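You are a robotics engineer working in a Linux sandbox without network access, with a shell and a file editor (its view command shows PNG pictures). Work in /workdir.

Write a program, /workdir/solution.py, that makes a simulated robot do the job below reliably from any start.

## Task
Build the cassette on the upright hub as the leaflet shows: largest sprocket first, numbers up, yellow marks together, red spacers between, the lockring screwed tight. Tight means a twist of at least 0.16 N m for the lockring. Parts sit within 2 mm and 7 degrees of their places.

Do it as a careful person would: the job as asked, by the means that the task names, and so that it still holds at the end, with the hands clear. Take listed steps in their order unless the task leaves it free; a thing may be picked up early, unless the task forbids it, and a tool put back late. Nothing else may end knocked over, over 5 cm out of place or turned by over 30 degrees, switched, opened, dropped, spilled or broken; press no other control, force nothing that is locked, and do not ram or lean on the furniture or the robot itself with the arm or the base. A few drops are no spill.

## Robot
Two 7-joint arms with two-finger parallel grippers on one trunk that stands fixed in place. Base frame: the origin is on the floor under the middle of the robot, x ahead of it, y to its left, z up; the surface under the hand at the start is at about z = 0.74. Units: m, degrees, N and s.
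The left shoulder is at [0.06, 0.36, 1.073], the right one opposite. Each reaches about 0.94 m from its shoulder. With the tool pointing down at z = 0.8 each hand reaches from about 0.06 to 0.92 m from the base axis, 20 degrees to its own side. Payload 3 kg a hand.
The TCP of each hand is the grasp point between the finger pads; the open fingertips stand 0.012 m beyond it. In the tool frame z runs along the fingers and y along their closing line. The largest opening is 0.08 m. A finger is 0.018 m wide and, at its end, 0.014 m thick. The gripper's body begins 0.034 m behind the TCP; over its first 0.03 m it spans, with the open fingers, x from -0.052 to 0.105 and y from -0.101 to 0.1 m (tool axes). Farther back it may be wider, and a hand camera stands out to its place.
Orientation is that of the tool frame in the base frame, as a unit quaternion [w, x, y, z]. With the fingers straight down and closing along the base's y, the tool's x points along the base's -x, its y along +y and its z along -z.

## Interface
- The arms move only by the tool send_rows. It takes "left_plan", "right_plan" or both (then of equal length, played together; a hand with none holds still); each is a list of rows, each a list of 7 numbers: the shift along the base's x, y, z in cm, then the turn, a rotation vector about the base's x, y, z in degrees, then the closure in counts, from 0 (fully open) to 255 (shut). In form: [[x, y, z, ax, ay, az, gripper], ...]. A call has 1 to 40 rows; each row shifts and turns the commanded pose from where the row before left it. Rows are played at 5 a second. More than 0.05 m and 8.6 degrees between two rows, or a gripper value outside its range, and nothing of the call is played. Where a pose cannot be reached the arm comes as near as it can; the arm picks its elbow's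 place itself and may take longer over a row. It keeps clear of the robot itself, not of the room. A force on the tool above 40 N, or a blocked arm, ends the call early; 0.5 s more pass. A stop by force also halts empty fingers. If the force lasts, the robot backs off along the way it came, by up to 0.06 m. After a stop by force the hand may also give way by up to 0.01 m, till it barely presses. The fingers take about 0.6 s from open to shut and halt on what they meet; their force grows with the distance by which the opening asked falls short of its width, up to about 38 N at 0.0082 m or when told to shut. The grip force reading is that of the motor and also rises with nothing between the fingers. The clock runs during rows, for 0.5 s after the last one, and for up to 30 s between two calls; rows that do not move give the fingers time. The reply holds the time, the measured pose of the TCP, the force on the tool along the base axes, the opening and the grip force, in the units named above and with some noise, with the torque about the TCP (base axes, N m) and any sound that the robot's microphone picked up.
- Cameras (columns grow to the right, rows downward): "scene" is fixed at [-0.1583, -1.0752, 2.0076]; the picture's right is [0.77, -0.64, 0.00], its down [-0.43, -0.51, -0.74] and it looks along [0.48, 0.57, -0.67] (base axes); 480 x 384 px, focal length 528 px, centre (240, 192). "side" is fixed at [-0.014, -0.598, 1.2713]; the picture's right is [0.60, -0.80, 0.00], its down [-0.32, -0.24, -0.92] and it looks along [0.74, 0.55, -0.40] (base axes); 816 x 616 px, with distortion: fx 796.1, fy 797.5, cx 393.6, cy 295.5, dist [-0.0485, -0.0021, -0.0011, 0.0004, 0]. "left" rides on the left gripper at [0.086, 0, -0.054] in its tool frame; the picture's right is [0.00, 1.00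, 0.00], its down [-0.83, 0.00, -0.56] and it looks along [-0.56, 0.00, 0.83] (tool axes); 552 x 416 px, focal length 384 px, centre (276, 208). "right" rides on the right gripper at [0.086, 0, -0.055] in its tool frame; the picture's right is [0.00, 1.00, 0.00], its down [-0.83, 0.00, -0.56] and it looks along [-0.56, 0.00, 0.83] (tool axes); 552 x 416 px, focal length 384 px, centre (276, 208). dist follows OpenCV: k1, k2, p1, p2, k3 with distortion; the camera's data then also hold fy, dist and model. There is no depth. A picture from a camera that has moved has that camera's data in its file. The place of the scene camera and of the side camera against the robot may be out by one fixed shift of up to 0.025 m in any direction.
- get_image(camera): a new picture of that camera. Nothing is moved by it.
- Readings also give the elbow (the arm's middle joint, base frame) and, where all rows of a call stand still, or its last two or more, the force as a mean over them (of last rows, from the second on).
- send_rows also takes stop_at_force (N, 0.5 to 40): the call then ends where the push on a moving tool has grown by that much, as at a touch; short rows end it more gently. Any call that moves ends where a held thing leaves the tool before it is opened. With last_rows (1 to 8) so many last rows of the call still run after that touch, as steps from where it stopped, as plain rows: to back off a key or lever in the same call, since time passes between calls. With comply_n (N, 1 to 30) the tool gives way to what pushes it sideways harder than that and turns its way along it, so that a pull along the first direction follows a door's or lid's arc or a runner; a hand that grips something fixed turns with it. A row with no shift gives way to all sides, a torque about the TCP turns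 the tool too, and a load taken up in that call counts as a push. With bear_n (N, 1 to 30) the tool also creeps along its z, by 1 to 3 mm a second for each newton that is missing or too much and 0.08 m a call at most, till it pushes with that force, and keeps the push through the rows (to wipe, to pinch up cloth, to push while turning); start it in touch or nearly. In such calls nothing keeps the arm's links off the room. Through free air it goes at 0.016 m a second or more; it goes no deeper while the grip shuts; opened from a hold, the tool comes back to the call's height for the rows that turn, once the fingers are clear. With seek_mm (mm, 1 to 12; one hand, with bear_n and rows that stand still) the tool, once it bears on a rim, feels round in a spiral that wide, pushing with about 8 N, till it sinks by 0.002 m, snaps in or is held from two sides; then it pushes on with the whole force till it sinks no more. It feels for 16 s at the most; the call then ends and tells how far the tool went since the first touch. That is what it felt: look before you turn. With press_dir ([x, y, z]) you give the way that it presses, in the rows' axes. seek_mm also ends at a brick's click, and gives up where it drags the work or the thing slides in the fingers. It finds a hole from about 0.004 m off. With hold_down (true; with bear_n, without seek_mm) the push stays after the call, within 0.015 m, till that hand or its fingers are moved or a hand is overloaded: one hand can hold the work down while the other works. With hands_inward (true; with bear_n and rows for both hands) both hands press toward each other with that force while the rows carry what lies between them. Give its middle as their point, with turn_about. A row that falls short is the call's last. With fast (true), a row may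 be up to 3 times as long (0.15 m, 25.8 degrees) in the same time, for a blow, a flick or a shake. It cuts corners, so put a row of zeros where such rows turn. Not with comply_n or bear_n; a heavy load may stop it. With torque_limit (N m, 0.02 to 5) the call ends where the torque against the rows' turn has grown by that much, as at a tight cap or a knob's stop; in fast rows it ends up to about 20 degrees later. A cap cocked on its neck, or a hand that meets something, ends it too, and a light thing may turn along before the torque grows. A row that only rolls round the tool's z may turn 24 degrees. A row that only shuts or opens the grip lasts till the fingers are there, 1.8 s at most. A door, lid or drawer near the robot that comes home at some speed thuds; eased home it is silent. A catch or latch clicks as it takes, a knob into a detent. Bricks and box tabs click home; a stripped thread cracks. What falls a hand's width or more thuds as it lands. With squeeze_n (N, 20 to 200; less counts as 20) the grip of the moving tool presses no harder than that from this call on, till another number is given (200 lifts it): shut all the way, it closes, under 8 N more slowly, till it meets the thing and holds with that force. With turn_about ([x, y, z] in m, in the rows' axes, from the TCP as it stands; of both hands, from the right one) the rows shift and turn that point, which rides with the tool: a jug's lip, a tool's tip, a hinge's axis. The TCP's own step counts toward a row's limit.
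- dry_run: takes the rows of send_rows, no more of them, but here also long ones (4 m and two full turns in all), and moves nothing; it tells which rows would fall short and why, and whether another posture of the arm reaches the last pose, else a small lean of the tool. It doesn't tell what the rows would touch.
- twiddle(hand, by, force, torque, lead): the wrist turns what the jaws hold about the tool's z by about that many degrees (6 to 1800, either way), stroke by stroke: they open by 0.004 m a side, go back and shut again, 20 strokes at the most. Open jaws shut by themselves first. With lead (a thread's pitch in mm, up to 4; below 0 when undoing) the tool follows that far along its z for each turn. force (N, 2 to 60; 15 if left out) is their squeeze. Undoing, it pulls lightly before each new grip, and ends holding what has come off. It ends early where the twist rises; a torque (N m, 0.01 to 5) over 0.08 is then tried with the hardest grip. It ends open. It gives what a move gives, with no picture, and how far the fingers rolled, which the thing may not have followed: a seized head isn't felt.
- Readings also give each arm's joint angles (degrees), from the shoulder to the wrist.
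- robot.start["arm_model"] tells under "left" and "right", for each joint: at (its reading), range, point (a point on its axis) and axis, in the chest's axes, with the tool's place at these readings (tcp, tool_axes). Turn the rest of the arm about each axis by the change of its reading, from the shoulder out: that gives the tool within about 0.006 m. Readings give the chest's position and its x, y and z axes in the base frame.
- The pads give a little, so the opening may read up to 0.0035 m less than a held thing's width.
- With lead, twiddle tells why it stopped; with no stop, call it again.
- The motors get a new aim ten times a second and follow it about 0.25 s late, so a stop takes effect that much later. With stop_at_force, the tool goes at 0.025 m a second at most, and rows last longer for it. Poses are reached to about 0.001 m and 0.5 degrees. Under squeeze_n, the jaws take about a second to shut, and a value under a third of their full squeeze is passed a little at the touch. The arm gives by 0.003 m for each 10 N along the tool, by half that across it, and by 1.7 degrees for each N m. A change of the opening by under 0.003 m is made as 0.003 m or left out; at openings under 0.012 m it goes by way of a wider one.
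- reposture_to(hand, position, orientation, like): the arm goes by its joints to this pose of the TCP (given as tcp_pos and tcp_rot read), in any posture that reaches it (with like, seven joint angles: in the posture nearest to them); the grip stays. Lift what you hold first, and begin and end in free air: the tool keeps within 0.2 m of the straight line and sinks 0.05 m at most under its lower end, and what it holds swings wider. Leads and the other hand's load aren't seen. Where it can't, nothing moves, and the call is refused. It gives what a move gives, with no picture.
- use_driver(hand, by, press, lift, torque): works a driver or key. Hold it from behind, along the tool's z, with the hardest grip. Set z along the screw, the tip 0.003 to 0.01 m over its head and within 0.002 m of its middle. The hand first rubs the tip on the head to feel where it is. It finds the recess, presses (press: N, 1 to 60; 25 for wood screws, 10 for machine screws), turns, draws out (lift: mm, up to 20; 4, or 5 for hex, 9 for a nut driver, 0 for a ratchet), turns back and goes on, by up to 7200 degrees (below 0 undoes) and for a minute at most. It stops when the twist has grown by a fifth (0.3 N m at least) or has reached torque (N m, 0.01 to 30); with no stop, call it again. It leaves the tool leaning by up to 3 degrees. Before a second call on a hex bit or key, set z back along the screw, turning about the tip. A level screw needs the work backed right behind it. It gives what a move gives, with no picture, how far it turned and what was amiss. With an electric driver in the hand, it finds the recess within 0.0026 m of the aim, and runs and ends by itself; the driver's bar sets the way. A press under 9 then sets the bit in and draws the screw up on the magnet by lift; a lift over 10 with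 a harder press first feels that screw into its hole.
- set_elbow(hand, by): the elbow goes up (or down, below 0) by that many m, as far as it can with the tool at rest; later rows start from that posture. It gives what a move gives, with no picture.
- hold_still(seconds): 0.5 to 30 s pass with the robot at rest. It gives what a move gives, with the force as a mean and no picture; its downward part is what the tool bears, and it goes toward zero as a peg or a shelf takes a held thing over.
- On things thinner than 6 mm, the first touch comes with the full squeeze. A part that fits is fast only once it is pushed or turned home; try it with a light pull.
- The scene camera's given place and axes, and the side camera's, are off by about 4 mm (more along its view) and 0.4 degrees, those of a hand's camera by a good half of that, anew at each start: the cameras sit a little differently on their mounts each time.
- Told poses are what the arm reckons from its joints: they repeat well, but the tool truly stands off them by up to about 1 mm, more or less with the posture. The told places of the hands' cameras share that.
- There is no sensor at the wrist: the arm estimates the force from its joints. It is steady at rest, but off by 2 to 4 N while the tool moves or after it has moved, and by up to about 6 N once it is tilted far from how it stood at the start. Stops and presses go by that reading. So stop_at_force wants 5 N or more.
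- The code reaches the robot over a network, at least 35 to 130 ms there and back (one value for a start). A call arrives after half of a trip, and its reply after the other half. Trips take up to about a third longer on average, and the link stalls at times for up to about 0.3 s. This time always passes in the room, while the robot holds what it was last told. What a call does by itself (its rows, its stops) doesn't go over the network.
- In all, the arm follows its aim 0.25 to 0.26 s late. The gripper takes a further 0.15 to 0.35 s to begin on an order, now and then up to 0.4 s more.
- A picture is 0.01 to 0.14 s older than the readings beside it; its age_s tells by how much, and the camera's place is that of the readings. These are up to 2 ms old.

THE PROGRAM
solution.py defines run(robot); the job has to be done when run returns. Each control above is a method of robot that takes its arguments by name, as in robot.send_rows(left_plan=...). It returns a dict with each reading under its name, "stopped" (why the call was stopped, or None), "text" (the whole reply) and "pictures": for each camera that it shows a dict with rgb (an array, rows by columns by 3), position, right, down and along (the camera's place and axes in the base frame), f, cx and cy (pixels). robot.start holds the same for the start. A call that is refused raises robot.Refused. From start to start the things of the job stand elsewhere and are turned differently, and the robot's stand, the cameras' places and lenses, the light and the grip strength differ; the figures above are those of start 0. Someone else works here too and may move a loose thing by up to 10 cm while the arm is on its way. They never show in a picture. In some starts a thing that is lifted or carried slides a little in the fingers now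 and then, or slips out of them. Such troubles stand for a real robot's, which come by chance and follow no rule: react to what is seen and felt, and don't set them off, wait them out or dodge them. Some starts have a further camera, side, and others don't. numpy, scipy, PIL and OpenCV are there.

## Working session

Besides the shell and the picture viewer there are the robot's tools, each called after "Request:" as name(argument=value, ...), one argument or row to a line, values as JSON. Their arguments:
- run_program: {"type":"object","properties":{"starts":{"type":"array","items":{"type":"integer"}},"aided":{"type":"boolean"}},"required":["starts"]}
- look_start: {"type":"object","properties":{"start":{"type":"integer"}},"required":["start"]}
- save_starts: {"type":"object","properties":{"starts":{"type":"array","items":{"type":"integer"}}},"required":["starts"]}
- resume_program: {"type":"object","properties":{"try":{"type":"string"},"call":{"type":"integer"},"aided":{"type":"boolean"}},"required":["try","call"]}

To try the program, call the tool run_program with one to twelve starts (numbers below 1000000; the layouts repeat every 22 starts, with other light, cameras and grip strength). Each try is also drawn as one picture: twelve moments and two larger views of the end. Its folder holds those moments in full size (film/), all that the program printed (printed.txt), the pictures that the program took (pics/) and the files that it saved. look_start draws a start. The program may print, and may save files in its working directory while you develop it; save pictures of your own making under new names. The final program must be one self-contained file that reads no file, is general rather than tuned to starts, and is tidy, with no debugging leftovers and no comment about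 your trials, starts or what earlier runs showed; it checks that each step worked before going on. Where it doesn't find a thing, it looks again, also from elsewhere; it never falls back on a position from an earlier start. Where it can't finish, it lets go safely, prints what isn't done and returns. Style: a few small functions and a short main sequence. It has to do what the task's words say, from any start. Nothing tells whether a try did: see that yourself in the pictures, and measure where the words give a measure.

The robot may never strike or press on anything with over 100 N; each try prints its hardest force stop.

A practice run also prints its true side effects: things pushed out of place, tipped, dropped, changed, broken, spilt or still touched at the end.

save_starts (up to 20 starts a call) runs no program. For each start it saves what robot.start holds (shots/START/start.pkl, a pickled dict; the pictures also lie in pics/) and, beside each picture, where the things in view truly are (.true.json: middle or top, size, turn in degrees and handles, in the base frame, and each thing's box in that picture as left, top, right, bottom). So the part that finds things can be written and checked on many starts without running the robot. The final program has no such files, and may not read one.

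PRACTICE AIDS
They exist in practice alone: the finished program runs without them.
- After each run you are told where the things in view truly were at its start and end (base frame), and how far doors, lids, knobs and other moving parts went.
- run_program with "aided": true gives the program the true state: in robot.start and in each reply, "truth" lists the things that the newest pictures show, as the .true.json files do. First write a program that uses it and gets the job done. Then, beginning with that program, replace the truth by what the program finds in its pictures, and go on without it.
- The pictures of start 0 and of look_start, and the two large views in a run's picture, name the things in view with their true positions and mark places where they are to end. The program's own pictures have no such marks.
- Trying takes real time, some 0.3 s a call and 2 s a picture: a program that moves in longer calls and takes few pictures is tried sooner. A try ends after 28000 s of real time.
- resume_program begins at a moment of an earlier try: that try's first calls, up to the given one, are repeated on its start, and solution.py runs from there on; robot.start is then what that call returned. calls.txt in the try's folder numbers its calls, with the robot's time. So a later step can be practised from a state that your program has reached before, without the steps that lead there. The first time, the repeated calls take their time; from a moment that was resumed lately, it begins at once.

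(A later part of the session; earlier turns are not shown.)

```bash
cd /workdir && python fin.py && wc -l solution.py && sed -n 1,420p solution.py
```

```text
unused local distinct {'quality'}
unused def run
unused local draw_kernel {'angles'}
unused local orient {'view', 'response'}
unused local shows_face {'view', 'pose'}
1477 lines; over 120: 35 over 130: 11 max 144
long defs [(27, 'calibrate'), (25, 'inspect'), (24, 'reach_for'), (22, 'tighten'), (22, 'find_edges'), (19, 'refine'), (19, 'hand_over'), (19, 'drag'), (18, 'take_narrow'), (18, 'take_across'), (18, 'prepare'), (17, 'thread_on')] n defs 162
1477 solution.py
"""Builds the cassette on the upright hub and screws the lockring tight.

Sprockets that are wider than the jaws are tipped on their posts and pinched by their faces;
the other parts are taken across their diameter. Every part is measured before it is gripped,
again over the hub, and once more on the stack. Lengths are in m, angles in degrees.
"""
from collections import Counter
from contextlib import suppress
from itertools import product

import cv2
import numpy as np
from scipy.ndimage import map_coordinates, maximum_filter1d
from scipy.optimize import least_squares
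from scipy.spatial.transform import Rotation

TEETH = (28, 26, 24, 22, 20, 18, 16, 14, 12)
UP = np.array([0.0, 0.0, 1.0])
FINGERTIP = 0.012       # how far the fingers reach beyond the TCP
WIDE_OPEN = 0.08
SPLINE_RADIUS = 0.0173
AXLE_RISE = 0.0026      # the axle's end stands this far over the splines
FIRST_SEAT = 0.0374     # and this far over the shoulder that bears the stack
PINCH_PITCH = 62        # how steeply the fingers point down when they take a sprocket by its faces


class Setback(Exception):
    """A step did not work out."""


# ---------------------------------------------------------------- geometry

def sin(angle):
    return np.sin(np.radians(angle))


def cos(angle):
    return np.cos(np.radians(angle))


def wrap(angle):
    return (angle + 180) % 360 - 180


def heading(angle):
    """Level unit vector(s) at this azimuth."""
    return np.stack([cos(angle), sin(angle), np.zeros_like(angle, float)], -1)


def circle(radius):
    return radius * heading(np.arange(0, 360, 10))


def apart(one, other):
    """The distance of two points as seen from above."""
    return np.linalg.norm((one - other)[..., :2], axis=-1)


def azimuth(vector):
    return np.degrees(np.arctan2(vector[1], vector[0]))


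def turn(axis, angle):
    return Rotation.from_rotvec(np.asarray(axis, float) * angle, degrees=True)


def frame(y, z):
    return Rotation.from_matrix(np.column_stack([np.cross(y, z), y, z]))


class Pose:
    """A place and an orientation. A part's origin is the middle of its top face, x its mark."""

    def __init__(self, at, rot=Rotation.identity()):
        self.at, self.rot = np.array(at, float), rot
        self.x, self.y, self.z = rot.as_matrix().T
        self.tilt = np.degrees(np.arccos(np.clip(self.z[2], -1, 1)))

    def __matmul__(self, other):
        return Pose(self.place(other.at), self.rot * other.rot)

    def __add__(self, shift):
        return Pose(self.at + shift, self.rot)

    def __sub__(self, shift):
        return Pose(self.at - shift, self.rot)

    def inv(self):
        return Pose(-self.rot.inv().apply(self.at), self.rot.inv())

    def place(self, points):
        return self.at + np.asarray(points) @ self.rot.as_matrix().T

    def turned(self, axis, angle, about=None):
        about, rot = self.at if about is None else about, turn(axis, angle)
        return Pose(about + rot.apply(self.at - about), rot * self.rot)


def level(pose):
    return Pose(pose.at, turn(UP, azimuth(pose.x)))


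# ---------------------------------------------------------------- pictures

class View:
    """A hand camera's picture, with the camera's place corrected by its measured mount."""

    def __init__(self, picture, mount, hub=None):
        self.hub = hub
        axes = np.column_stack([picture['right'], picture['down'], picture['along']])
        self.told = Pose(picture['position'], Rotation.from_matrix(axes))
        self.focal, self.middle = picture['f'], np.array([picture['cx'], picture['cy']]) - 0.5
        red, green, blue = cv2.split(cv2.GaussianBlur(np.float32(picture['rgb']), (0, 0), 0.6))
        light = (red + green + blue) / 3
        self.shades = {'light': light, 'dark': -light, 'red': np.maximum(red - 1.3 * green, 0), 'blue': blue - red,
                       'yellow': np.maximum(np.minimum(red, green) - 1.4 * blue, 0),
                       'steel': light - 2 * np.maximum(green - (red + blue) / 2 - 0.08 * light, 0),
                       'not green': 200 * np.minimum(red + blue - 2 * green, 0) / (light + 10)}
        self.size = np.array(red.shape[::-1])
        self.set_mount(mount)

    def set_mount(self, mount):
        camera = self.told @ Pose(mount[:3], Rotation.from_rotvec(mount[3:6]))
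        self.at, self.axes = camera.at, camera.rot.as_matrix()

    def project(self, points):
        seen = (points - self.at) @ self.axes
        return self.middle + self.focal * seen[..., :2] / np.maximum(seen[..., 2:], 1e-3)

    def slope(self, points, normals):
        """Pixels by which the points' images move along the normals, per metre of shift."""
        seen = (points - self.at) @ self.axes
        depthward = -np.sum(normals * seen[:, :2], 1) / seen[:, 2]
        return (self.focal / seen[:, 2:] * np.c_[normals, depthward]) @ self.axes.T

    def sample(self, shade, points):
        pixels = self.project(points)
        return map_coordinates(self.shades[shade], [pixels[..., 1], pixels[..., 0]], order=1, mode='nearest')

    def shows(self, points):
        pixels = self.project(points)
        return np.all((pixels > 4) & (pixels < self.size - 5), -1)

    def behind_hub(self, points):
        if self.hub is None:
            return np.zeros(len(points), bool)
        start, ray = points - self.hub.at + UP * AXLE_RISE, self.at - points
        nearest = -np.sum(start[:, :2] * ray[:, :2], 1) / np.sum(ray[:, :2] ** 2, 1)
        passing = start + ray * np.minimum(np.maximum(nearest, 0), -start[:, 2] / ray[:, 2])[:, None]
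        return (start[:, 2] < 0) & (np.hypot(passing[:, 0], passing[:, 1]) < SPLINE_RADIUS)


def mm_grid(half):
    """Points one millimetre apart on a square in the plane z = 0."""
    steps = np.arange(-round(half * 1000), round(half * 1000) + 1) / 1000
    x, y = np.meshgrid(steps, steps)
    return np.stack([x, y, 0 * x], -1)


def band(radii, inner, outer):
    inside = (radii >= inner) & (radii <= outer)
    return inside / inside.sum()


def arc(radius, first, last, count, outward):
    """Edge points on a circle, with the directions that point out of the material."""
    radial = heading(np.linspace(first, last, count))
    return np.c_[radius * radial, outward * radial]


class Ring:
    """A flat round part, known by one shade that sets it off from what lies round it."""

    def __init__(self, name, shade, bore, radius, thickness):
        self.name, self.shade, self.bore, self.radius, self.thickness = name, shade, bore, radius, thickness
        self.outline, self.is_wide = self.draw_outline(), 2 * radius > WIDE_OPEN
        grid = mm_grid(radius + 0.006)
        self.kernel = self.draw_kernel(np.hypot(grid[..., 0], grid[..., 1]), azimuth(grid.transpose(2, 0, 1)))

    def draw_outline(self):
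        circles = [(self.radius, 1), (self.bore, -1)] if self.bore else [(self.radius, 1)]
        return np.vstack([arc(radius, 0, 354, 60, outward) for radius, outward in circles])

    def draw_kernel(self, radii, angles):
        around = band(radii, self.radius + 0.002, self.radius + 0.005)
        if self.bore:
            around = (around + band(radii, self.bore - 0.006, self.bore - 0.002)) / 2
        return band(radii, self.bore, self.radius) - around

    def response(self, flat):
        return cv2.filter2D(flat, -1, np.float32(self.kernel), borderType=cv2.BORDER_REPLICATE)

    def orient(self, view, pose, response):
        return pose

    def shows_face(self, view, pose):
        return True


class Lockring(Ring):
    """A black ring with white lettering on its face."""

    def shows_face(self, view, pose):
        face = view.sample('light', pose.place(heading(np.arange(0, 360, 2)) * np.linspace(0.014, 0.0185, 6)[:, None, None]))
        table = view.sample('light', pose.place(circle(0.028)))
        return np.percentile(face, 98) - np.median(face) > 0.45 * np.median(table)


class Sprocket(Ring):
    """A toothed plate, known by the number of its teeth and turned by its yellow mark."""

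    def __init__(self, teeth):
        self.teeth, self.pitch_radius = teeth, 0.00635 / sin(180 / teeth)
        super().__init__(f'sprocket {teeth}', 'steel', 0.0175, self.pitch_radius + 0.0024, 0.0016)

    def draw_outline(self):
        seat, flank = np.array([10, 30, 50]), np.array([0.0005, 0.0017, 0.0029, 0.0041])
        roller = np.array([self.pitch_radius, 0, 0])
        tip = self.pitch_radius + 0.0033
        half = np.vstack([np.c_[roller + 0.004 * heading(180 - seat), heading(-seat)],
                          np.c_[roller + 0.004 * heading(114) + np.outer(flank, heading(24)), np.tile(heading(-66), (4, 1))],
                          np.r_[tip * heading(180 / self.teeth - 0.017 / tip), heading(180 / self.teeth)]])
        gap = np.vstack([half, half * [1, -1, 1, 1, -1, 1]]).reshape(-1, 3)
        edges = [turn(UP, 90 + 360 * k / self.teeth).apply(gap).reshape(-1, 6) for k in range(self.teeth)]
        rim = self.pitch_radius - (0.0097 if self.teeth > 20 else 0.0087)
        for window in range(60, 360, 60) if self.teeth >= 20 else ():
            edges += [arc(0.0245, window - 16, window + 16, 8, 1), arc(rim, window - 17, window + 17, 10, -1)]
            for side in (-1, 1):
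                spoke = np.outer(np.linspace(0.0265, rim - 0.002, 4), heading(window + side * 20.85))
                edges.append(np.c_[spoke, np.tile(heading(window - side * 69.15), (4, 1))])
        return np.vstack(edges)

    def draw_kernel(self, radii, angles):
        teeth = band(radii, self.pitch_radius - 0.003, self.pitch_radius + 0.002)
        return -teeth * np.exp(1j * self.teeth * np.radians(angles - 90))

    def response(self, flat):
        real, imaginary = (cv2.filter2D(flat, -1, np.float32(part), borderType=cv2.BORDER_REPLICATE)
                           for part in (self.kernel.real, self.kernel.imag))
        return real + 1j * imaginary

    def yellowness(self, view, pose, turns):
        radii = np.linspace(0.0175, min(0.023, self.pitch_radius - 0.0055), 4)
        patches = heading(np.add.outer(turns, np.linspace(-9, 9, 7)))[:, :, None] * radii[:, None]
        return view.sample('yellow', pose.place(patches)).mean((1, 2))

    def orient(self, view, pose, response):
        turns = (np.degrees(np.angle(response)) + 360 * np.arange(self.teeth)) / self.teeth
        yellow = self.yellowness(view, pose, turns)
        yellow[np.abs(wrap(turns)).argmin()] += 15      # a hidden mark is taken to be where it was expected
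        return pose.turned(pose.z, turns[yellow.argmax()])

    def shows_face(self, view, pose):
        return self.yellowness(view, pose, [0])[0] > 15


SPROCKETS = [Sprocket(teeth) for teeth in TEETH]
SPACER = Ring('spacer', 'red', 0.0176, 0.0205, 0.00256)
LOCKRING = Lockring('lockring', 'not green', 0, 0.0202, 0.004)
LOCKRING_ON_STEEL = Ring('lockring', 'dark', 0, 0.0202, 0.004)
AXLE = Ring('axle', 'light', 0, 0.0085, 0)
ORDER = [part for sprocket in SPROCKETS for part in (sprocket, SPACER)][:-1]
LAST = ORDER[-1]


def matches(view, part, plane, reach, count=1, contrast=None):
    """The likeliest poses of the part within reach of the plane's origin, with their scores.

    With a limit to the contrast, a dull part counts for as much as a shiny one.
    """
    grid = mm_grid(reach + part.radius + 0.006)
    points = plane.place(grid)
    flat = view.sample(part.shade, points)
    response = part.response(np.minimum(flat, np.percentile(view.shades[part.shade], 25) + contrast) if contrast else flat)
    score = np.abs(response) if np.iscomplexobj(response) else response.copy()
    score *= view.shows(points) & (np.linalg.norm(grid, axis=-1) <= reach)
    found = []
    for _ in range(count):
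        best = np.unravel_index(score.argmax(), score.shape)
        found.append((score[best], part.orient(view, Pose(points[best], plane.rot), response[best])))
        score[np.linalg.norm(grid - grid[best], axis=-1) < part.radius] = 0
    return found


def find_edges(view, part, pose, reach):
    """Looks along the outline's normals for edges: points, image normals, offsets in pixels."""
    points, outward = pose.place(part.outline[:, :3]), pose.rot.apply(part.outline[:, 3:])
    to_camera = view.at - points
    wall_shows = np.sum(to_camera * outward, 1) > 0.05 * np.linalg.norm(to_camera, axis=1)
    points = points - np.outer(wall_shows, pose.z) * part.thickness
    usable = view.shows(points) & ~view.behind_hub(points) & ~(wall_shows & isinstance(part, Sprocket))
    points, outward = points[usable], outward[usable]
    pixels = view.project(points)
    along = view.project(points + 1e-4 * np.cross(pose.z, outward)) - pixels
    normals = along[:, ::-1] * [-1, 1] / (np.linalg.norm(along, axis=1, keepdims=True) + 1e-12)
    normals *= np.sign(np.sum(normals * (view.project(points + 1e-4 * outward) - pixels), 1))[:, None]
    steps = np.arange(-reach - 1, reach + 1.01, 0.25)
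    lines = pixels[:, None] + normals[:, None] * steps[:, None]
    profile = map_coordinates(view.shades[part.shade], [lines[..., 1], lines[..., 0]], order=1, mode='nearest')
    drop = profile[:, :-4] - profile[:, 4:]
    if isinstance(part, Sprocket):
        drop *= np.sign(profile[:, :1] - profile[:, -1:])
    peak, row = drop[:, 2:-2].argmax(1) + 2, np.arange(len(drop))
    before, at, after = drop[row, peak - 2], drop[row, peak], drop[row, peak + 2]
    offsets = steps[peak + 2] + 0.5 * np.clip(0.5 * (before - after) / (before - 2 * at + after - 1e-9), -1, 1)
    return points, normals, np.where(at > 5, offsets, 50)


def refine(view, part, pose, play, lean):
    """Fits the outline to the picture: the pose, and the share of the outline that agrees.

    play and lean tell how well the height and the tilt are known beforehand. The seventh unknown
    is the amount by which blur swells the part's image.
    """
    spread = np.r_[0.01, 0.01, play, np.radians([lean, lean, 5]), 0.3]
    moved, misfit = np.zeros(7), np.zeros(0)
    for reach in (6, 5, 4, 3, 2, 2, 1.5, 1.5):
        points, normals, offsets = find_edges(view, part, pose, reach)
        offsets, slope = offsets - moved[6], view.slope(points, normals)
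        jacobian, step = np.c_[slope, np.cross(points - pose.at, slope), np.ones(len(points))], np.zeros(7)
        for _ in range(4):
            weights = 1 / ((0.2 * reach) ** 2 + (offsets - jacobian @ step) ** 2)
            step = np.linalg.solve(jacobian.T @ (jacobian * weights[:, None]) + np.diag(spread ** -2),
                                   jacobian.T @ (weights * offsets) - moved / spread ** 2)
        moved, misfit = moved + step, offsets - jacobian @ step
        pose = Pose(pose.at + step[:3], Rotation.from_rotvec(step[3:6]) * pose.rot)
    return pose, np.sum(np.abs(misfit) < 0.6) / max(len(misfit), 0.3 * len(part.outline))


def best_fit(fits):
    return max(fits, key=lambda fit: fit[1])


def measure(view, part, planes, reach=0.012, play=0.003, lean=4):
    """The best fit of the part near any of the planes: its pose and its quality."""
    found = sorted((matches(view, part, plane, reach)[0] for plane in planes), key=lambda match: -match[0])
    return best_fit(refine(view, part, pose, play, lean) for _, pose in found[:3])


def slants(at):
    """Planes through a point: the level one, and leaning ones all round."""
    return [Pose(at)] + [Pose(at).turned(heading(side), tilt) for tilt in (12, 20, 27, 34, 45, 55, 65)
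                         for side in np.arange(0, 360, 7 / sin(tilt))]


def follow(view, part, expected, reach):
    """Like measure, for a part that is most likely just where the first plane puts it."""
    near, far = refine(view, part, expected[0], 0.003, 4), measure(view, part, expected, reach)
    return near if near[1] > far[1] + 0.05 else far


# ---------------------------------------------------------------- hands

CAMERA_AT, CAMERA_LOOKS = np.array([0.086, 0, -0.054]), np.array([-0.5614, 0, 0.8275])
TRAVEL_HEIGHT, CARRY_HEIGHT = 0.97, 0.82
LEFTMOST = 0.49     # from the hub; the bench ends at a wall
HUB_HULL = np.vstack([circle(radius) - UP * depth for radius, depth in ((0.027, 0), (0.059, 0.037), (0.03, 0.1), (0.03, 0.14))])


def downward(side, lean):
    """Fingers down, the camera toward the azimuth `side`, the fingers leaning that way by `lean`."""
    return frame(heading(side - 90), sin(lean) * heading(side) - cos(lean) * UP)


def at_least(pose, height):
    return pose + UP * max(0, height - pose.at[2])


def in_body(tool, points, room=0):
    """Which of the points the palm or the camera meets as the tool comes along its z to this pose."""
    x, y, z = tool.inv().place(points).T
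    palm = (np.abs(x) < 0.035 + room) & (np.abs(y) < 0.101 + room)
    camera = (x > -0.052 - room) & (x < 0.105 + room) & (np.abs(y) < 0.028 + room)
    return (z < room - 0.032) & (palm | camera)


def in_fingers(tool, points, opening):
    x, y, z = tool.inv().place(points).T
    return (z < FINGERTIP) & (np.abs(x) < 0.011) & (np.abs(np.abs(y) - opening / 2 - 0.005) < 0.012)


class Hand:
    """One arm with its gripper and camera.

    `hub` is the axle's end as this arm has measured it, and `aim` the pose that the next rows count
    from. While a part is held, `way_back` leads to where it was picked up, and an opening under
    `least_width` means that it has slipped out.
    """

    def __init__(self, robot, side):
        self.robot, self.side, self.outward = robot, side, 1 if side == 'left' else -1
        self.reading, self.opening, self.mount, self.hub = robot.start, WIDE_OPEN, np.zeros(6), None
        self.aim, self.way_back, self.least_width, self.tried = self.pose, [], 0, []
        self.shoulder = np.array([0.06, 0.36 * self.outward, 1.073])
        self.home, self.home_joints = Pose([0.58, 0.36 * self.outward, 1.05], downward(45 * self.outward, 0)), None

    @property
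    def pose(self):
        turned = Rotation.from_quat(np.roll(self.reading[f'{self.side}_tcp_rot'], -1))
        return Pose(self.reading[f'{self.side}_tcp_pos'], turned)

    @property
    def width(self):
        return self.reading[f'{self.side}_gripper_width']

    def stances(self, *sides_and_leans):
        """Downward orientations, the camera's side counted outward from straight ahead."""
        return [downward(side * self.outward, lean) for side, lean in sides_and_leans]

    def edgewise(self, direction, pitch):
        """Fingers toward the azimuth `direction` and down by `pitch`, one over the other, camera outward."""
        ahead = heading(direction)
        return frame(self.outward * (sin(pitch) * ahead + cos(pitch) * UP), cos(pitch) * ahead - sin(pitch) * UP)

    def rows(self, poses, step, swing):
        closure, rows, last = 255 * (1 - self.opening / WIDE_OPEN), [], self.aim
        for pose in poses:
            shift, twist = pose.at - last.at, (pose.rot * last.rot.inv()).as_rotvec(degrees=True)
            count = int(max(np.linalg.norm(shift) / step, np.linalg.norm(twist) / swing)) + 1
            rows += [np.r_[shift * 100 / count, twist / count, closure].tolist()] * count
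```

```bash
cd /workdir && sed -n 420,860p solution.py
```

```text
            rows += [np.r_[shift * 100 / count, twist / count, closure].tolist()] * count
            last = pose
        return rows

    def send(self, rows, **options):
        """Plays the rows; tells whether they ran to their end."""
        for first in range(0, len(rows), 40):
            self.reading = self.robot.send_rows(**{f'{self.side}_plan': rows[first:first + 40]}, **options)
            if self.reading['stopped'] or 'short' in self.reading['text']:
                return False
        return True

    def move(self, *poses, step=0.04, **options):
        """Goes through the poses in straight lines; tells whether it came to the last."""
        whole = self.send(self.rows([*poses, poses[-1]], step, 8), **options)
        self.aim = poses[-1] if whole and 'stop_at_force' in options else self.pose
        if self.way_back and self.width < self.least_width:
            print(f'A part has slipped from the {self.side} hand')
            self.release(self.least_width + 0.008, 0)       # lest the jaws close on what lies below
            return False
        return whole and np.linalg.norm(self.pose.at - poses[-1].at) < 0.005

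    def go(self, *poses, **options):
        if not self.move(*poses, **options):
            raise Setback(self.reading['stopped'] or f'the {self.side} hand did not finish its move')

    def touch(self, lowest):
        """Sinks gently toward the pose, till something bears the tool."""
        self.move(lowest, step=0.002, stop_at_force=8)

    def seek(self, reach):
        """Presses what is held down and feels round for the fit, then pushes it home."""
        self.send(self.rows([self.aim] * 5, 1, 8), bear_n=8, seek_mm=reach, press_dir=[0, 0, -1])
        self.aim = self.pose

    def grip(self, opening, **options):
        self.opening = float(np.clip(opening, 0, WIDE_OPEN))
        self.send(self.rows([self.aim] * 7, 1, 8), **options)

    def twiddle(self, **options):
        """Turns what lies between the jaws; gives the reason if it stopped early."""
        self.reading = self.robot.twiddle(hand=self.side, **options)
        self.aim, self.opening = self.pose, self.width
        return self.reading['stopped'] or ''

    def reaches(self, first, *others):
        """Whether the arm can go through these poses with a little length to spare, and clear of the wall."""
        if self.hub and any(max(pose.at[1], pose.at[1] - 0.15 * pose.z[1]) > self.hub.at[1] + LEFTMOST for pose in others):
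            return False
        poses = [first] + [pose + 0.012 * heading(azimuth(pose.at - self.shoulder)) for pose in others]
        return 'short' not in self.robot.dry_run(**{f'{self.side}_plan': self.rows(poses, 4, 360)})['text']

    def lean_out(self, pose, about):
        """The pose, leant about a point by as little as brings it within reach, or None."""
        tools = (pose.turned(heading(azimuth(about - self.shoulder) - 90), lean, about) for lean in range(0, 25, 8))
        return next((tool for tool in tools if self.can_roll(tool) and self.reaches(*self.route(tool))), None)

    def clears_hub(self, tool):
        """Whether a roomy box round the gripper's body, at this pose, is clear of the hub with a whole cassette on it."""
        if self.hub is None:
            return True
        x, y, z = tool.inv().place(self.hub.at + HUB_HULL).T
        return not np.any((z < -0.025) & (x > -0.061) & (x < 0.114) & (np.abs(y) < 0.11))

    def can_see(self, tool, target):
        """Whether, at this pose, the fingers are clear of the cassette and the camera sees past it to the target."""
        if self.hub is None:
            return True
        ray = np.linspace(target, tool.place(CAMERA_AT), 40)
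        hidden = (apart(ray, self.hub.at) < 0.075) & (np.abs(ray[:, 2] - self.hub.at[2] + FIRST_SEAT) < 0.01)
        return not hidden.any() and (apart(tool.at, self.hub.at) > 0.11 or tool.at[2] > self.hub.at[2] + 0.018)

    def roll(self, pose):
        """The camera's side, counted outward from the arm's direction, within the wrist's range."""
        return (self.outward * (azimuth(pose.x) - azimuth(pose.at - self.shoulder)) + 45) % 360 - 45

    def can_roll(self, pose):
        return -18 < self.roll(pose) < 288

    def route(self, goal, start=None):
        """The way to the goal over the top of everything on the table, rolling the way that the wrist can."""
        first, last = at_least(start or self.aim, TRAVEL_HEIGHT), at_least(goal, TRAVEL_HEIGHT)
        swing = self.outward * (self.roll(last) - self.roll(first))
        halfway = Pose((first.at + last.at) / 2, first.rot * turn(UP, -swing / 2))
        return (first, halfway, last, goal) if abs(swing) > 130 else (first, last, goal)

    def approach(self, goal):
        """Like route, but straight if the hand is close by already."""
        step = self.aim.inv() @ goal
        return (goal,) if step.rot.magnitude() < 1 and apart(self.aim.at, goal.at) < 0.12 else self.route(goal)

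    def carry(self, goal, girth):
        """Takes what is held, within `girth` of the TCP, to the goal, no higher than the posts and the hub demand."""
        start, hull, poses = self.aim, self.hub.at + HUB_HULL, []
        swing = self.outward * (self.roll(goal) - self.roll(start))
        rest = (goal.rot * (turn(UP, swing) * start.rot).inv()).as_rotvec()
        for share in np.linspace(0, 1, int(max(apart(goal.at, start.at) / 0.035, abs(swing) / 20)) + 2):
            at = start.at + share * (goal.at - start.at)
            lowest = np.max(hull[apart(hull, at) < girth + 0.025, 2], initial=0) + 0.024
            pose = Pose([*at[:2], max(lowest, CARRY_HEIGHT)], Rotation.from_rotvec(share * rest) * turn(UP, share * swing) * start.rot)
            while not self.clears_hub(pose):
                pose += UP * 0.01
            poses.append(pose)
        heights = maximum_filter1d([pose.at[2] for pose in poses], 3)
        self.go(*map(at_least, poses, heights), goal)

    def look(self):
        return View(self.robot.get_image(camera=self.side)['pictures'][self.side], self.mount, self.hub)

    def look_at(self, target, distance, orientations):
        """A picture with the target in its middle, from the first orientation that is free and in reach."""
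        for rot in orientations:
            goal = Pose(target - rot.apply(distance * CAMERA_LOOKS + CAMERA_AT), rot)
            free = self.clears_hub(goal) and self.can_see(goal, target)
            if free and self.reaches(*self.route(goal)) and self.move(*self.route(goal)):
                return self.look()
        return None

    def beside_hub(self, rot):
        """A pose with room for the arm to change its posture."""
        return Pose([self.hub.at[0] - 0.01, self.hub.at[1] + 0.17 * self.outward, 0.99], rot)

    def reposture(self, goal, joints):
        """Goes to the pose by the joints; tells whether it came there."""
        with suppress(self.robot.Refused):
            self.reading = self.robot.reposture_to(hand=self.side, position=goal.at.tolist(), like=joints,
                                                   orientation=np.roll(goal.rot.as_quat(), 1).tolist())
        self.aim = self.pose
        return np.linalg.norm(self.pose.at - goal.at) < 0.01

    def withdraw(self, goal):
        """Follows the route to the goal; it lets go of what holds it back, and draws in where too stretched to rise."""
        for _ in range(4):
            if self.move(*self.route(goal)):
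                return
            if self.reading['stopped'] and self.width > self.opening + 0.01:
                self.release(self.width + 0.008, 0)
            self.move(self.aim + 0.012 * (UP + heading(azimuth(self.shoulder - self.aim.at))))

    def is_level(self):
        """Whether the tool points straight ahead, which it does only with the wrist turned over."""
        return self.aim.z[0] > 0.7 and self.aim.z[2] > -0.3

    def park(self):
        """Goes home and takes up the posture that the arm first had there."""
        if self.is_level():
            self.withdraw(self.beside_hub(self.edgewise(0, 0)))
            self.reposture(self.beside_hub(self.edgewise(0, PINCH_PITCH)), self.home_joints)
        if not self.is_level():
            self.withdraw(self.home)
        joints = self.reading[f'{self.side}_joint angles']
        self.home_joints = self.home_joints or joints
        if np.abs(np.subtract(joints, self.home_joints)).max() > 20:
            self.reposture(self.home, self.home_joints)

    def times_tried(self, tool):
        return sum((tool.inv() @ other).rot.magnitude() < 0.5 and apart(tool.at, other.at) < 0.03 for other in self.tried)

    def shut(self):
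        """Closes the jaws gently, then with their full force."""
        self.grip(0, squeeze_n=20)
        self.grip(0, squeeze_n=200)

    def lift(self, shift):
        self.way_back, self.least_width = [self.aim], self.width - 0.005
        self.go(self.aim + shift / 3, self.aim + shift, step=0.005)

    def release(self, opening, retreat):
        """Opens the fingers and draws them back."""
        self.grip(opening)
        self.way_back = []
        self.move(self.aim - self.aim.z * retreat, step=0.005)

    def clear_away(self):
        """Takes whatever is still in the fingers back to where it came from, and goes home."""
        self.park()
        if way_back := self.way_back:
            self.move(*self.route(way_back[0] + UP * 0.03))
            self.move(*way_back, step=0.003, stop_at_force=10)
            self.release(self.width + 0.012, 0.04)
            self.park()


# ---------------------------------------------------------------- finding things

TABLE, MAT, POST = 0.74, 0.75, 0.774        # heights that the searches begin from
HUB_HEIGHT = 0.162
SURVEY_REACH = 0.27
COLLAR = 0.005                              # length of the lockring's thread


def spot(view, part, at):
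    """All the places near `at` where the picture shows such a part lying level, with their quality."""
    for floor in (TABLE + COLLAR,) if part is LOCKRING else (POST, MAT):
        plane = Pose([at[0], at[1], floor + part.thickness])
        for _, guess in matches(view, part, plane, SURVEY_REACH, 6 if part is SPACER else 2):
            pose, quality = refine(view, part, guess, 0.001 if part is LOCKRING else 0.005, 4)
            if quality > (0.8 if part in SPROCKETS else 0.65) and pose.tilt < 8:
                yield quality, part, pose


def is_raised(pose):
    """Whether a part lies level with room for the fingertips under it, as on a post."""
    return pose.tilt < 7 and pose.at[2] > (MAT + POST) / 2


def is_plausible(pose):
    return pose.tilt < 75 and TABLE - 0.008 < pose.at[2] < POST + 0.03 and 0.53 < pose.at[0] < 0.98


def spot_fallen(views, part, known):
    """Places apart from the known ones where the part may lie leaning, dull or half hidden, likeliest first."""
    hints = [(score, view, guess) for view, at in views
             for score, guess in matches(view, part, Pose([*at[:2], (MAT + POST) / 2]), SURVEY_REACH, 10 if part is SPACER else 5, 65)
             if is_plausible(guess) and is_new(part, guess, known)]
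    fits = [measure(view, part, slants(guess.at), reach=0.03, play=0.01, lean=8)
            for _, view, guess in sorted(hints, key=lambda hint: -hint[0])[:12]]
    return [pose for _, pose in distinct((quality, part, pose) for pose, quality in fits if quality > 0.45 and is_plausible(pose))]


def is_new(part, pose, found):
    return all(apart(pose.at, other.at) > 0.025 for kind, other in found if kind.shade == part.shade)


def distinct(sightings):
    """The best of the sightings at each place, best first."""
    found = []
    for quality, part, pose in sorted(sightings, key=lambda sighting: -sighting[0]):
        if is_new(part, pose, found):
            found.append((part, pose))
    return found


def inspect(hand, part, pose):
    """Measures a part from close by: its pose, and whether it lies the right way up."""
    from_mark = [hand.edgewise(tipping_direction(pose), pitch) for pitch in (90, 80, 70, 60) if part.is_wide]
    from_above = [downward(azimuth(pose.at - hand.shoulder), lean) for lean in (34, 22)]
    unmarked, twins = None, ()
    for distance, stances in ((0.17, from_mark + from_above), (0.28, from_above + hand.stances((30, 0), (60, 0))),
                              (0.28, hand.stances((180, 0), (140, 0), (100, 0))), (0.28, hand.stances((260, 0), (220, 0), (90, -10)))):
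        view = hand.look_at(pose.at, distance, stances)
        if not view:
            continue
        if twins:
            return best_fit(refine(view, part, twin, 0.003, 0.01) for twin in twins)[0], True
        flat, aslant = (measure(view, part, planes, reach=0.035, play=0.006) for planes in ([Pose(pose.at)], slants(pose.at)))
        seen, quality = flat if flat[1] > aslant[1] - 0.05 else aslant
        seen = level(seen) if part is LOCKRING and seen.tilt < 12 else seen
        if quality > 0.6 and is_plausible(seen):
            if part not in SPROCKETS and seen.tilt > 7:     # a leaning ring looks the same in two poses
                twins = seen, seen.turned((seen.at - view.at) / np.linalg.norm(seen.at - view.at), 180)
            elif part.shows_face(view, seen):
                return seen, True
            if quality > 0.75 and not unmarked:
                unmarked = seen
    if not unmarked:
        raise Setback(f'{part.name} is not where it was')
    return unmarked, False


def tipping_direction(pose):
    """From the mark across the sprocket, as far as an arm can push that way and a finger gets under the rim."""
    direction, lean = np.clip(azimuth(-pose.x), -50, 50), azimuth(pose.z)
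    return direction if pose.tilt < 15 else lean + np.clip(wrap(direction - lean), -100, 100)


def along_row(pose, loose):
    """A spacer's pose, with x along the row in which it lies."""
    gaps = [other.at - pose.at for part, other in loose if part is SPACER and other is not pose]
    return pose.turned(pose.z, azimuth(min(gaps, key=np.linalg.norm)) - azimuth(pose.x)) if gaps else pose


def calibrate(hand, sprocket, pose):
    """Finds how the camera sits on the hand from pictures of one sprocket taken all round."""
    sightings = []
    for side, lean, distance in ((0, -10, 0.16), (0, 28, 0.14), (45, 10, 0.13), (90, -10, 0.14), (90, 25, 0.16),
                                 (135, 10, 0.2), (175, 25, 0.14), (175, -10, 0.16), (90, 8, 0.22)):
        view = hand.look_at(pose.at, distance, hand.stances((side, lean)))
        seen, quality = measure(view, sprocket, [pose]) if view else (None, 0)
        if quality > 0.7:
            points, normals, offsets = find_edges(view, sprocket, seen, 1.5)
            good = np.abs(offsets) < 1
            sightings.append((view, seen.inv().place(points[good]), normals[good],
                              np.sum(view.project(points[good]) * normals[good], 1) + offsets[good]))

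    def misfit(unknowns):
        plate = Pose(pose.at + unknowns[6:9], turn(UP, azimuth(pose.x) + np.degrees(unknowns[9])))
        for view, *_ in sightings:
            view.set_mount(unknowns[:6])
        return np.concatenate([np.sum(view.project(plate.place(points)) * normals, 1) + unknowns[10] - edges
                               for view, points, normals, edges in sightings])

    if len(sightings) < 7:
        return False
    fit = least_squares(misfit, np.zeros(11), loss='soft_l1', f_scale=0.3, x_scale=[1e-3] * 3 + [1e-2] * 3 + [1e-3] * 3 + [1e-2, 1])
    if np.percentile(np.abs(fit.fun), 95) > 2:
        return False
    hand.mount = fit.x[:6]
    return True


def blue_plate(view, at):
    """The middle of the hub's blue stand, if the picture shows all of it."""
    points = Pose([at[0], at[1], TABLE + 0.006]).place(mm_grid(0.25))
    blue = view.sample('blue', points) * view.shows(points)
    mask = cv2.morphologyEx(np.uint8(blue > 0.65 * np.percentile(blue, 99.7)), cv2.MORPH_OPEN, np.ones((5, 5)))
    if not mask.any():
        return None
    (column, row), sides, _ = cv2.minAreaRect(cv2.findNonZero(mask))
    return points[round(row), round(column)] if np.allclose(sorted(sides), (80, 110), atol=15) else None


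def crossing(views, points):
    """Where the lines of sight from the cameras to the points meet."""
    rays = [(point - view.at) / np.linalg.norm(point - view.at) for view, point in zip(views, points)]
    across = [np.eye(3) - np.outer(ray, ray) for ray in rays]
    return np.linalg.solve(sum(across), sum(matrix @ view.at for matrix, view in zip(across, views)))


def groove_azimuth(view, top):
    """The direction of the hub's yellow groove, from the yellow on its rim."""
    angles = np.arange(0, 360, 0.25)
    rim = top - UP * AXLE_RISE + heading(angles)[:, None] * np.linspace(0.015, 0.0158, 3)[:, None]
    yellow = view.sample('yellow', rim).mean(1)
    return azimuth(heading(angles[yellow > yellow.max() / 2]).mean(0))


def locate_hub(hand):
    """Measures the axle's end, with x toward the yellow groove, slantwise from several sides."""
    views, ends, guess = [], [], hand.hub.at
    for stances in ([(0, 5), (0, 12)], [(0, 58)], [(70, 0), (50, 10), (30, 10)], [(130, -8), (160, -8)], [(-20, 8), (-10, 15)]):
        view = hand.look_at(guess, 0.16, hand.stances(*stances))
        end, quality = measure(view, AXLE, [Pose(guess)], reach=0.025, play=0.001, lean=0.01) if view else (None, 0)
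        if quality > 0.7:
            views.append(view)
            ends.append(end.at)
            guess = end.at
    if len(views) < 3:
        raise Setback('the end of the hub was not made out')
    grooves = [groove_azimuth(view, end) for view, end in zip(views, ends)]
    hand.hub = Pose(crossing(views, ends), turn(UP, grooves[0] + np.median(wrap(np.array(grooves) - grooves[0]))))


class Bench:
    """The two hands, where the loose parts were last seen, and what is on the hub.

    `floor` is the tool's pose with the fingertips on the finished stack.
    """

    def __init__(self, robot):
        self.hands = [Hand(robot, 'left'), Hand(robot, 'right')]
        self.loose, self.posts, self.stack, self.to_fit, self.floor = [], [], [], list(ORDER), None

    def other(self, hand):
        return self.hands[hand is self.hands[0]]

    @property
    def nearest(self):
        """The hand that has the shorter way to the hub."""
        return min(self.hands, key=lambda hand: np.linalg.norm(hand.hub.at - hand.shoulder))

    def clear_away(self):
        for hand in sorted(self.hands, key=lambda hand: bool(hand.way_back)):
            hand.clear_away()

    def hand_at(self, pose):
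        return self.hands[int(pose.at[1] < 0)]

    def turn_to(self, hand):
        """The hand, once the other one is out of its way."""
        if apart(self.other(hand).aim.at, self.other(hand).home.at) > 0.02:
            self.other(hand).park()
        return hand

    def note_post(self, part, pose, play):
        """Remembers the post on which a part lies level, unless it is known as that of another."""
        others = [(kind, at) for kind, at in self.posts if kind is not part or apart(at, pose.at) > 0.03]
        if pose.tilt < 5 and abs(pose.at[2] - part.thickness - POST) < play and all(apart(at, pose.at) > 0.03 for _, at in others):
            self.posts = [(part, pose.at)] + others

    def post_of(self, sprocket):
        return min(self.posts, key=lambda post: post[0] is not sprocket)[1]

    def on_post(self, pose, play=0.018):
        return any(apart(pose.at, post) < (play if pose.tilt < 8 else 0.03) for _, post in self.posts)

    def survey(self):
        """Looks over the whole table, each hand over its own half, for the parts that are still to be fitted."""
        views = []
        for hand in self.hands:
            for x, y in (0.8, 0.3), (0.66, 0.36), (0.66, 0.18), (0.72, 0.0):
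                at = np.array([x, y * hand.outward, POST])
                views.append((hand.look_at(at, 0.34, hand.stances((0, 12), (0, 22), (0, 32))), at))
            hand.park()
        views = [(view, at) for view, at in views if view]
        found = distinct(each for view, at in views for part in {*self.to_fit, LOCKRING} for each in spot(view, part, at))
        self.loose = []
        for part, pose in found:
            if self.missing()[part]:
                self.loose.append((part, along_row(pose, found) if part is SPACER else pose))
        return views

    def missing(self):
        return Counter(self.to_fit + [LOCKRING]) - Counter(part for part, _ in self.loose)

    def search(self):
        """A survey, and a close look at whatever may be one of the parts that it misses."""
        views = self.survey()
        for part in self.missing():
            for pose in spot_fallen(views, part, self.loose):
                if self.missing()[part]:
                    with suppress(Setback):
                        seen, _ = inspect(self.hand_at(pose), part, pose)
                        if is_new(part, seen, self.loose):
                            self.loose.append((part, seen))
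                    self.hand_at(pose).park()

    def prepare(self):
        """Finds the parts, the cameras' mounts and the hub."""
        for hand in self.hands:
            hand.park()
        stands = [stand for view, at in self.survey() if (stand := blue_plate(view, at)) is not None]
        if not stands:
            raise Setback('the hub was not found')
        for hand in self.hands:
            hand.hub = Pose(np.r_[stands[0][:2], TABLE + HUB_HEIGHT])
            handy = hand.hub.at + [-0.08, 0.28 * hand.outward, 0]
            targets = sorted((item for item in self.loose if item[0] in SPROCKETS[:7]), key=lambda item: np.linalg.norm(item[1].at - handy))
            if not any(calibrate(hand, *target) for target in targets[:3]):
                raise Setback(f'the {hand.side} camera could not be measured')
            locate_hub(hand)
            hand.park()
        self.search()
        for part, pose in self.loose:
            self.note_post(part, pose, 0.012)


# ---------------------------------------------------------------- taking parts

PINCH_DEPTH = 0.014
POST_WIDTH = 0.0388     # with a smaller opening the jaws bear on a spacer's post too
```

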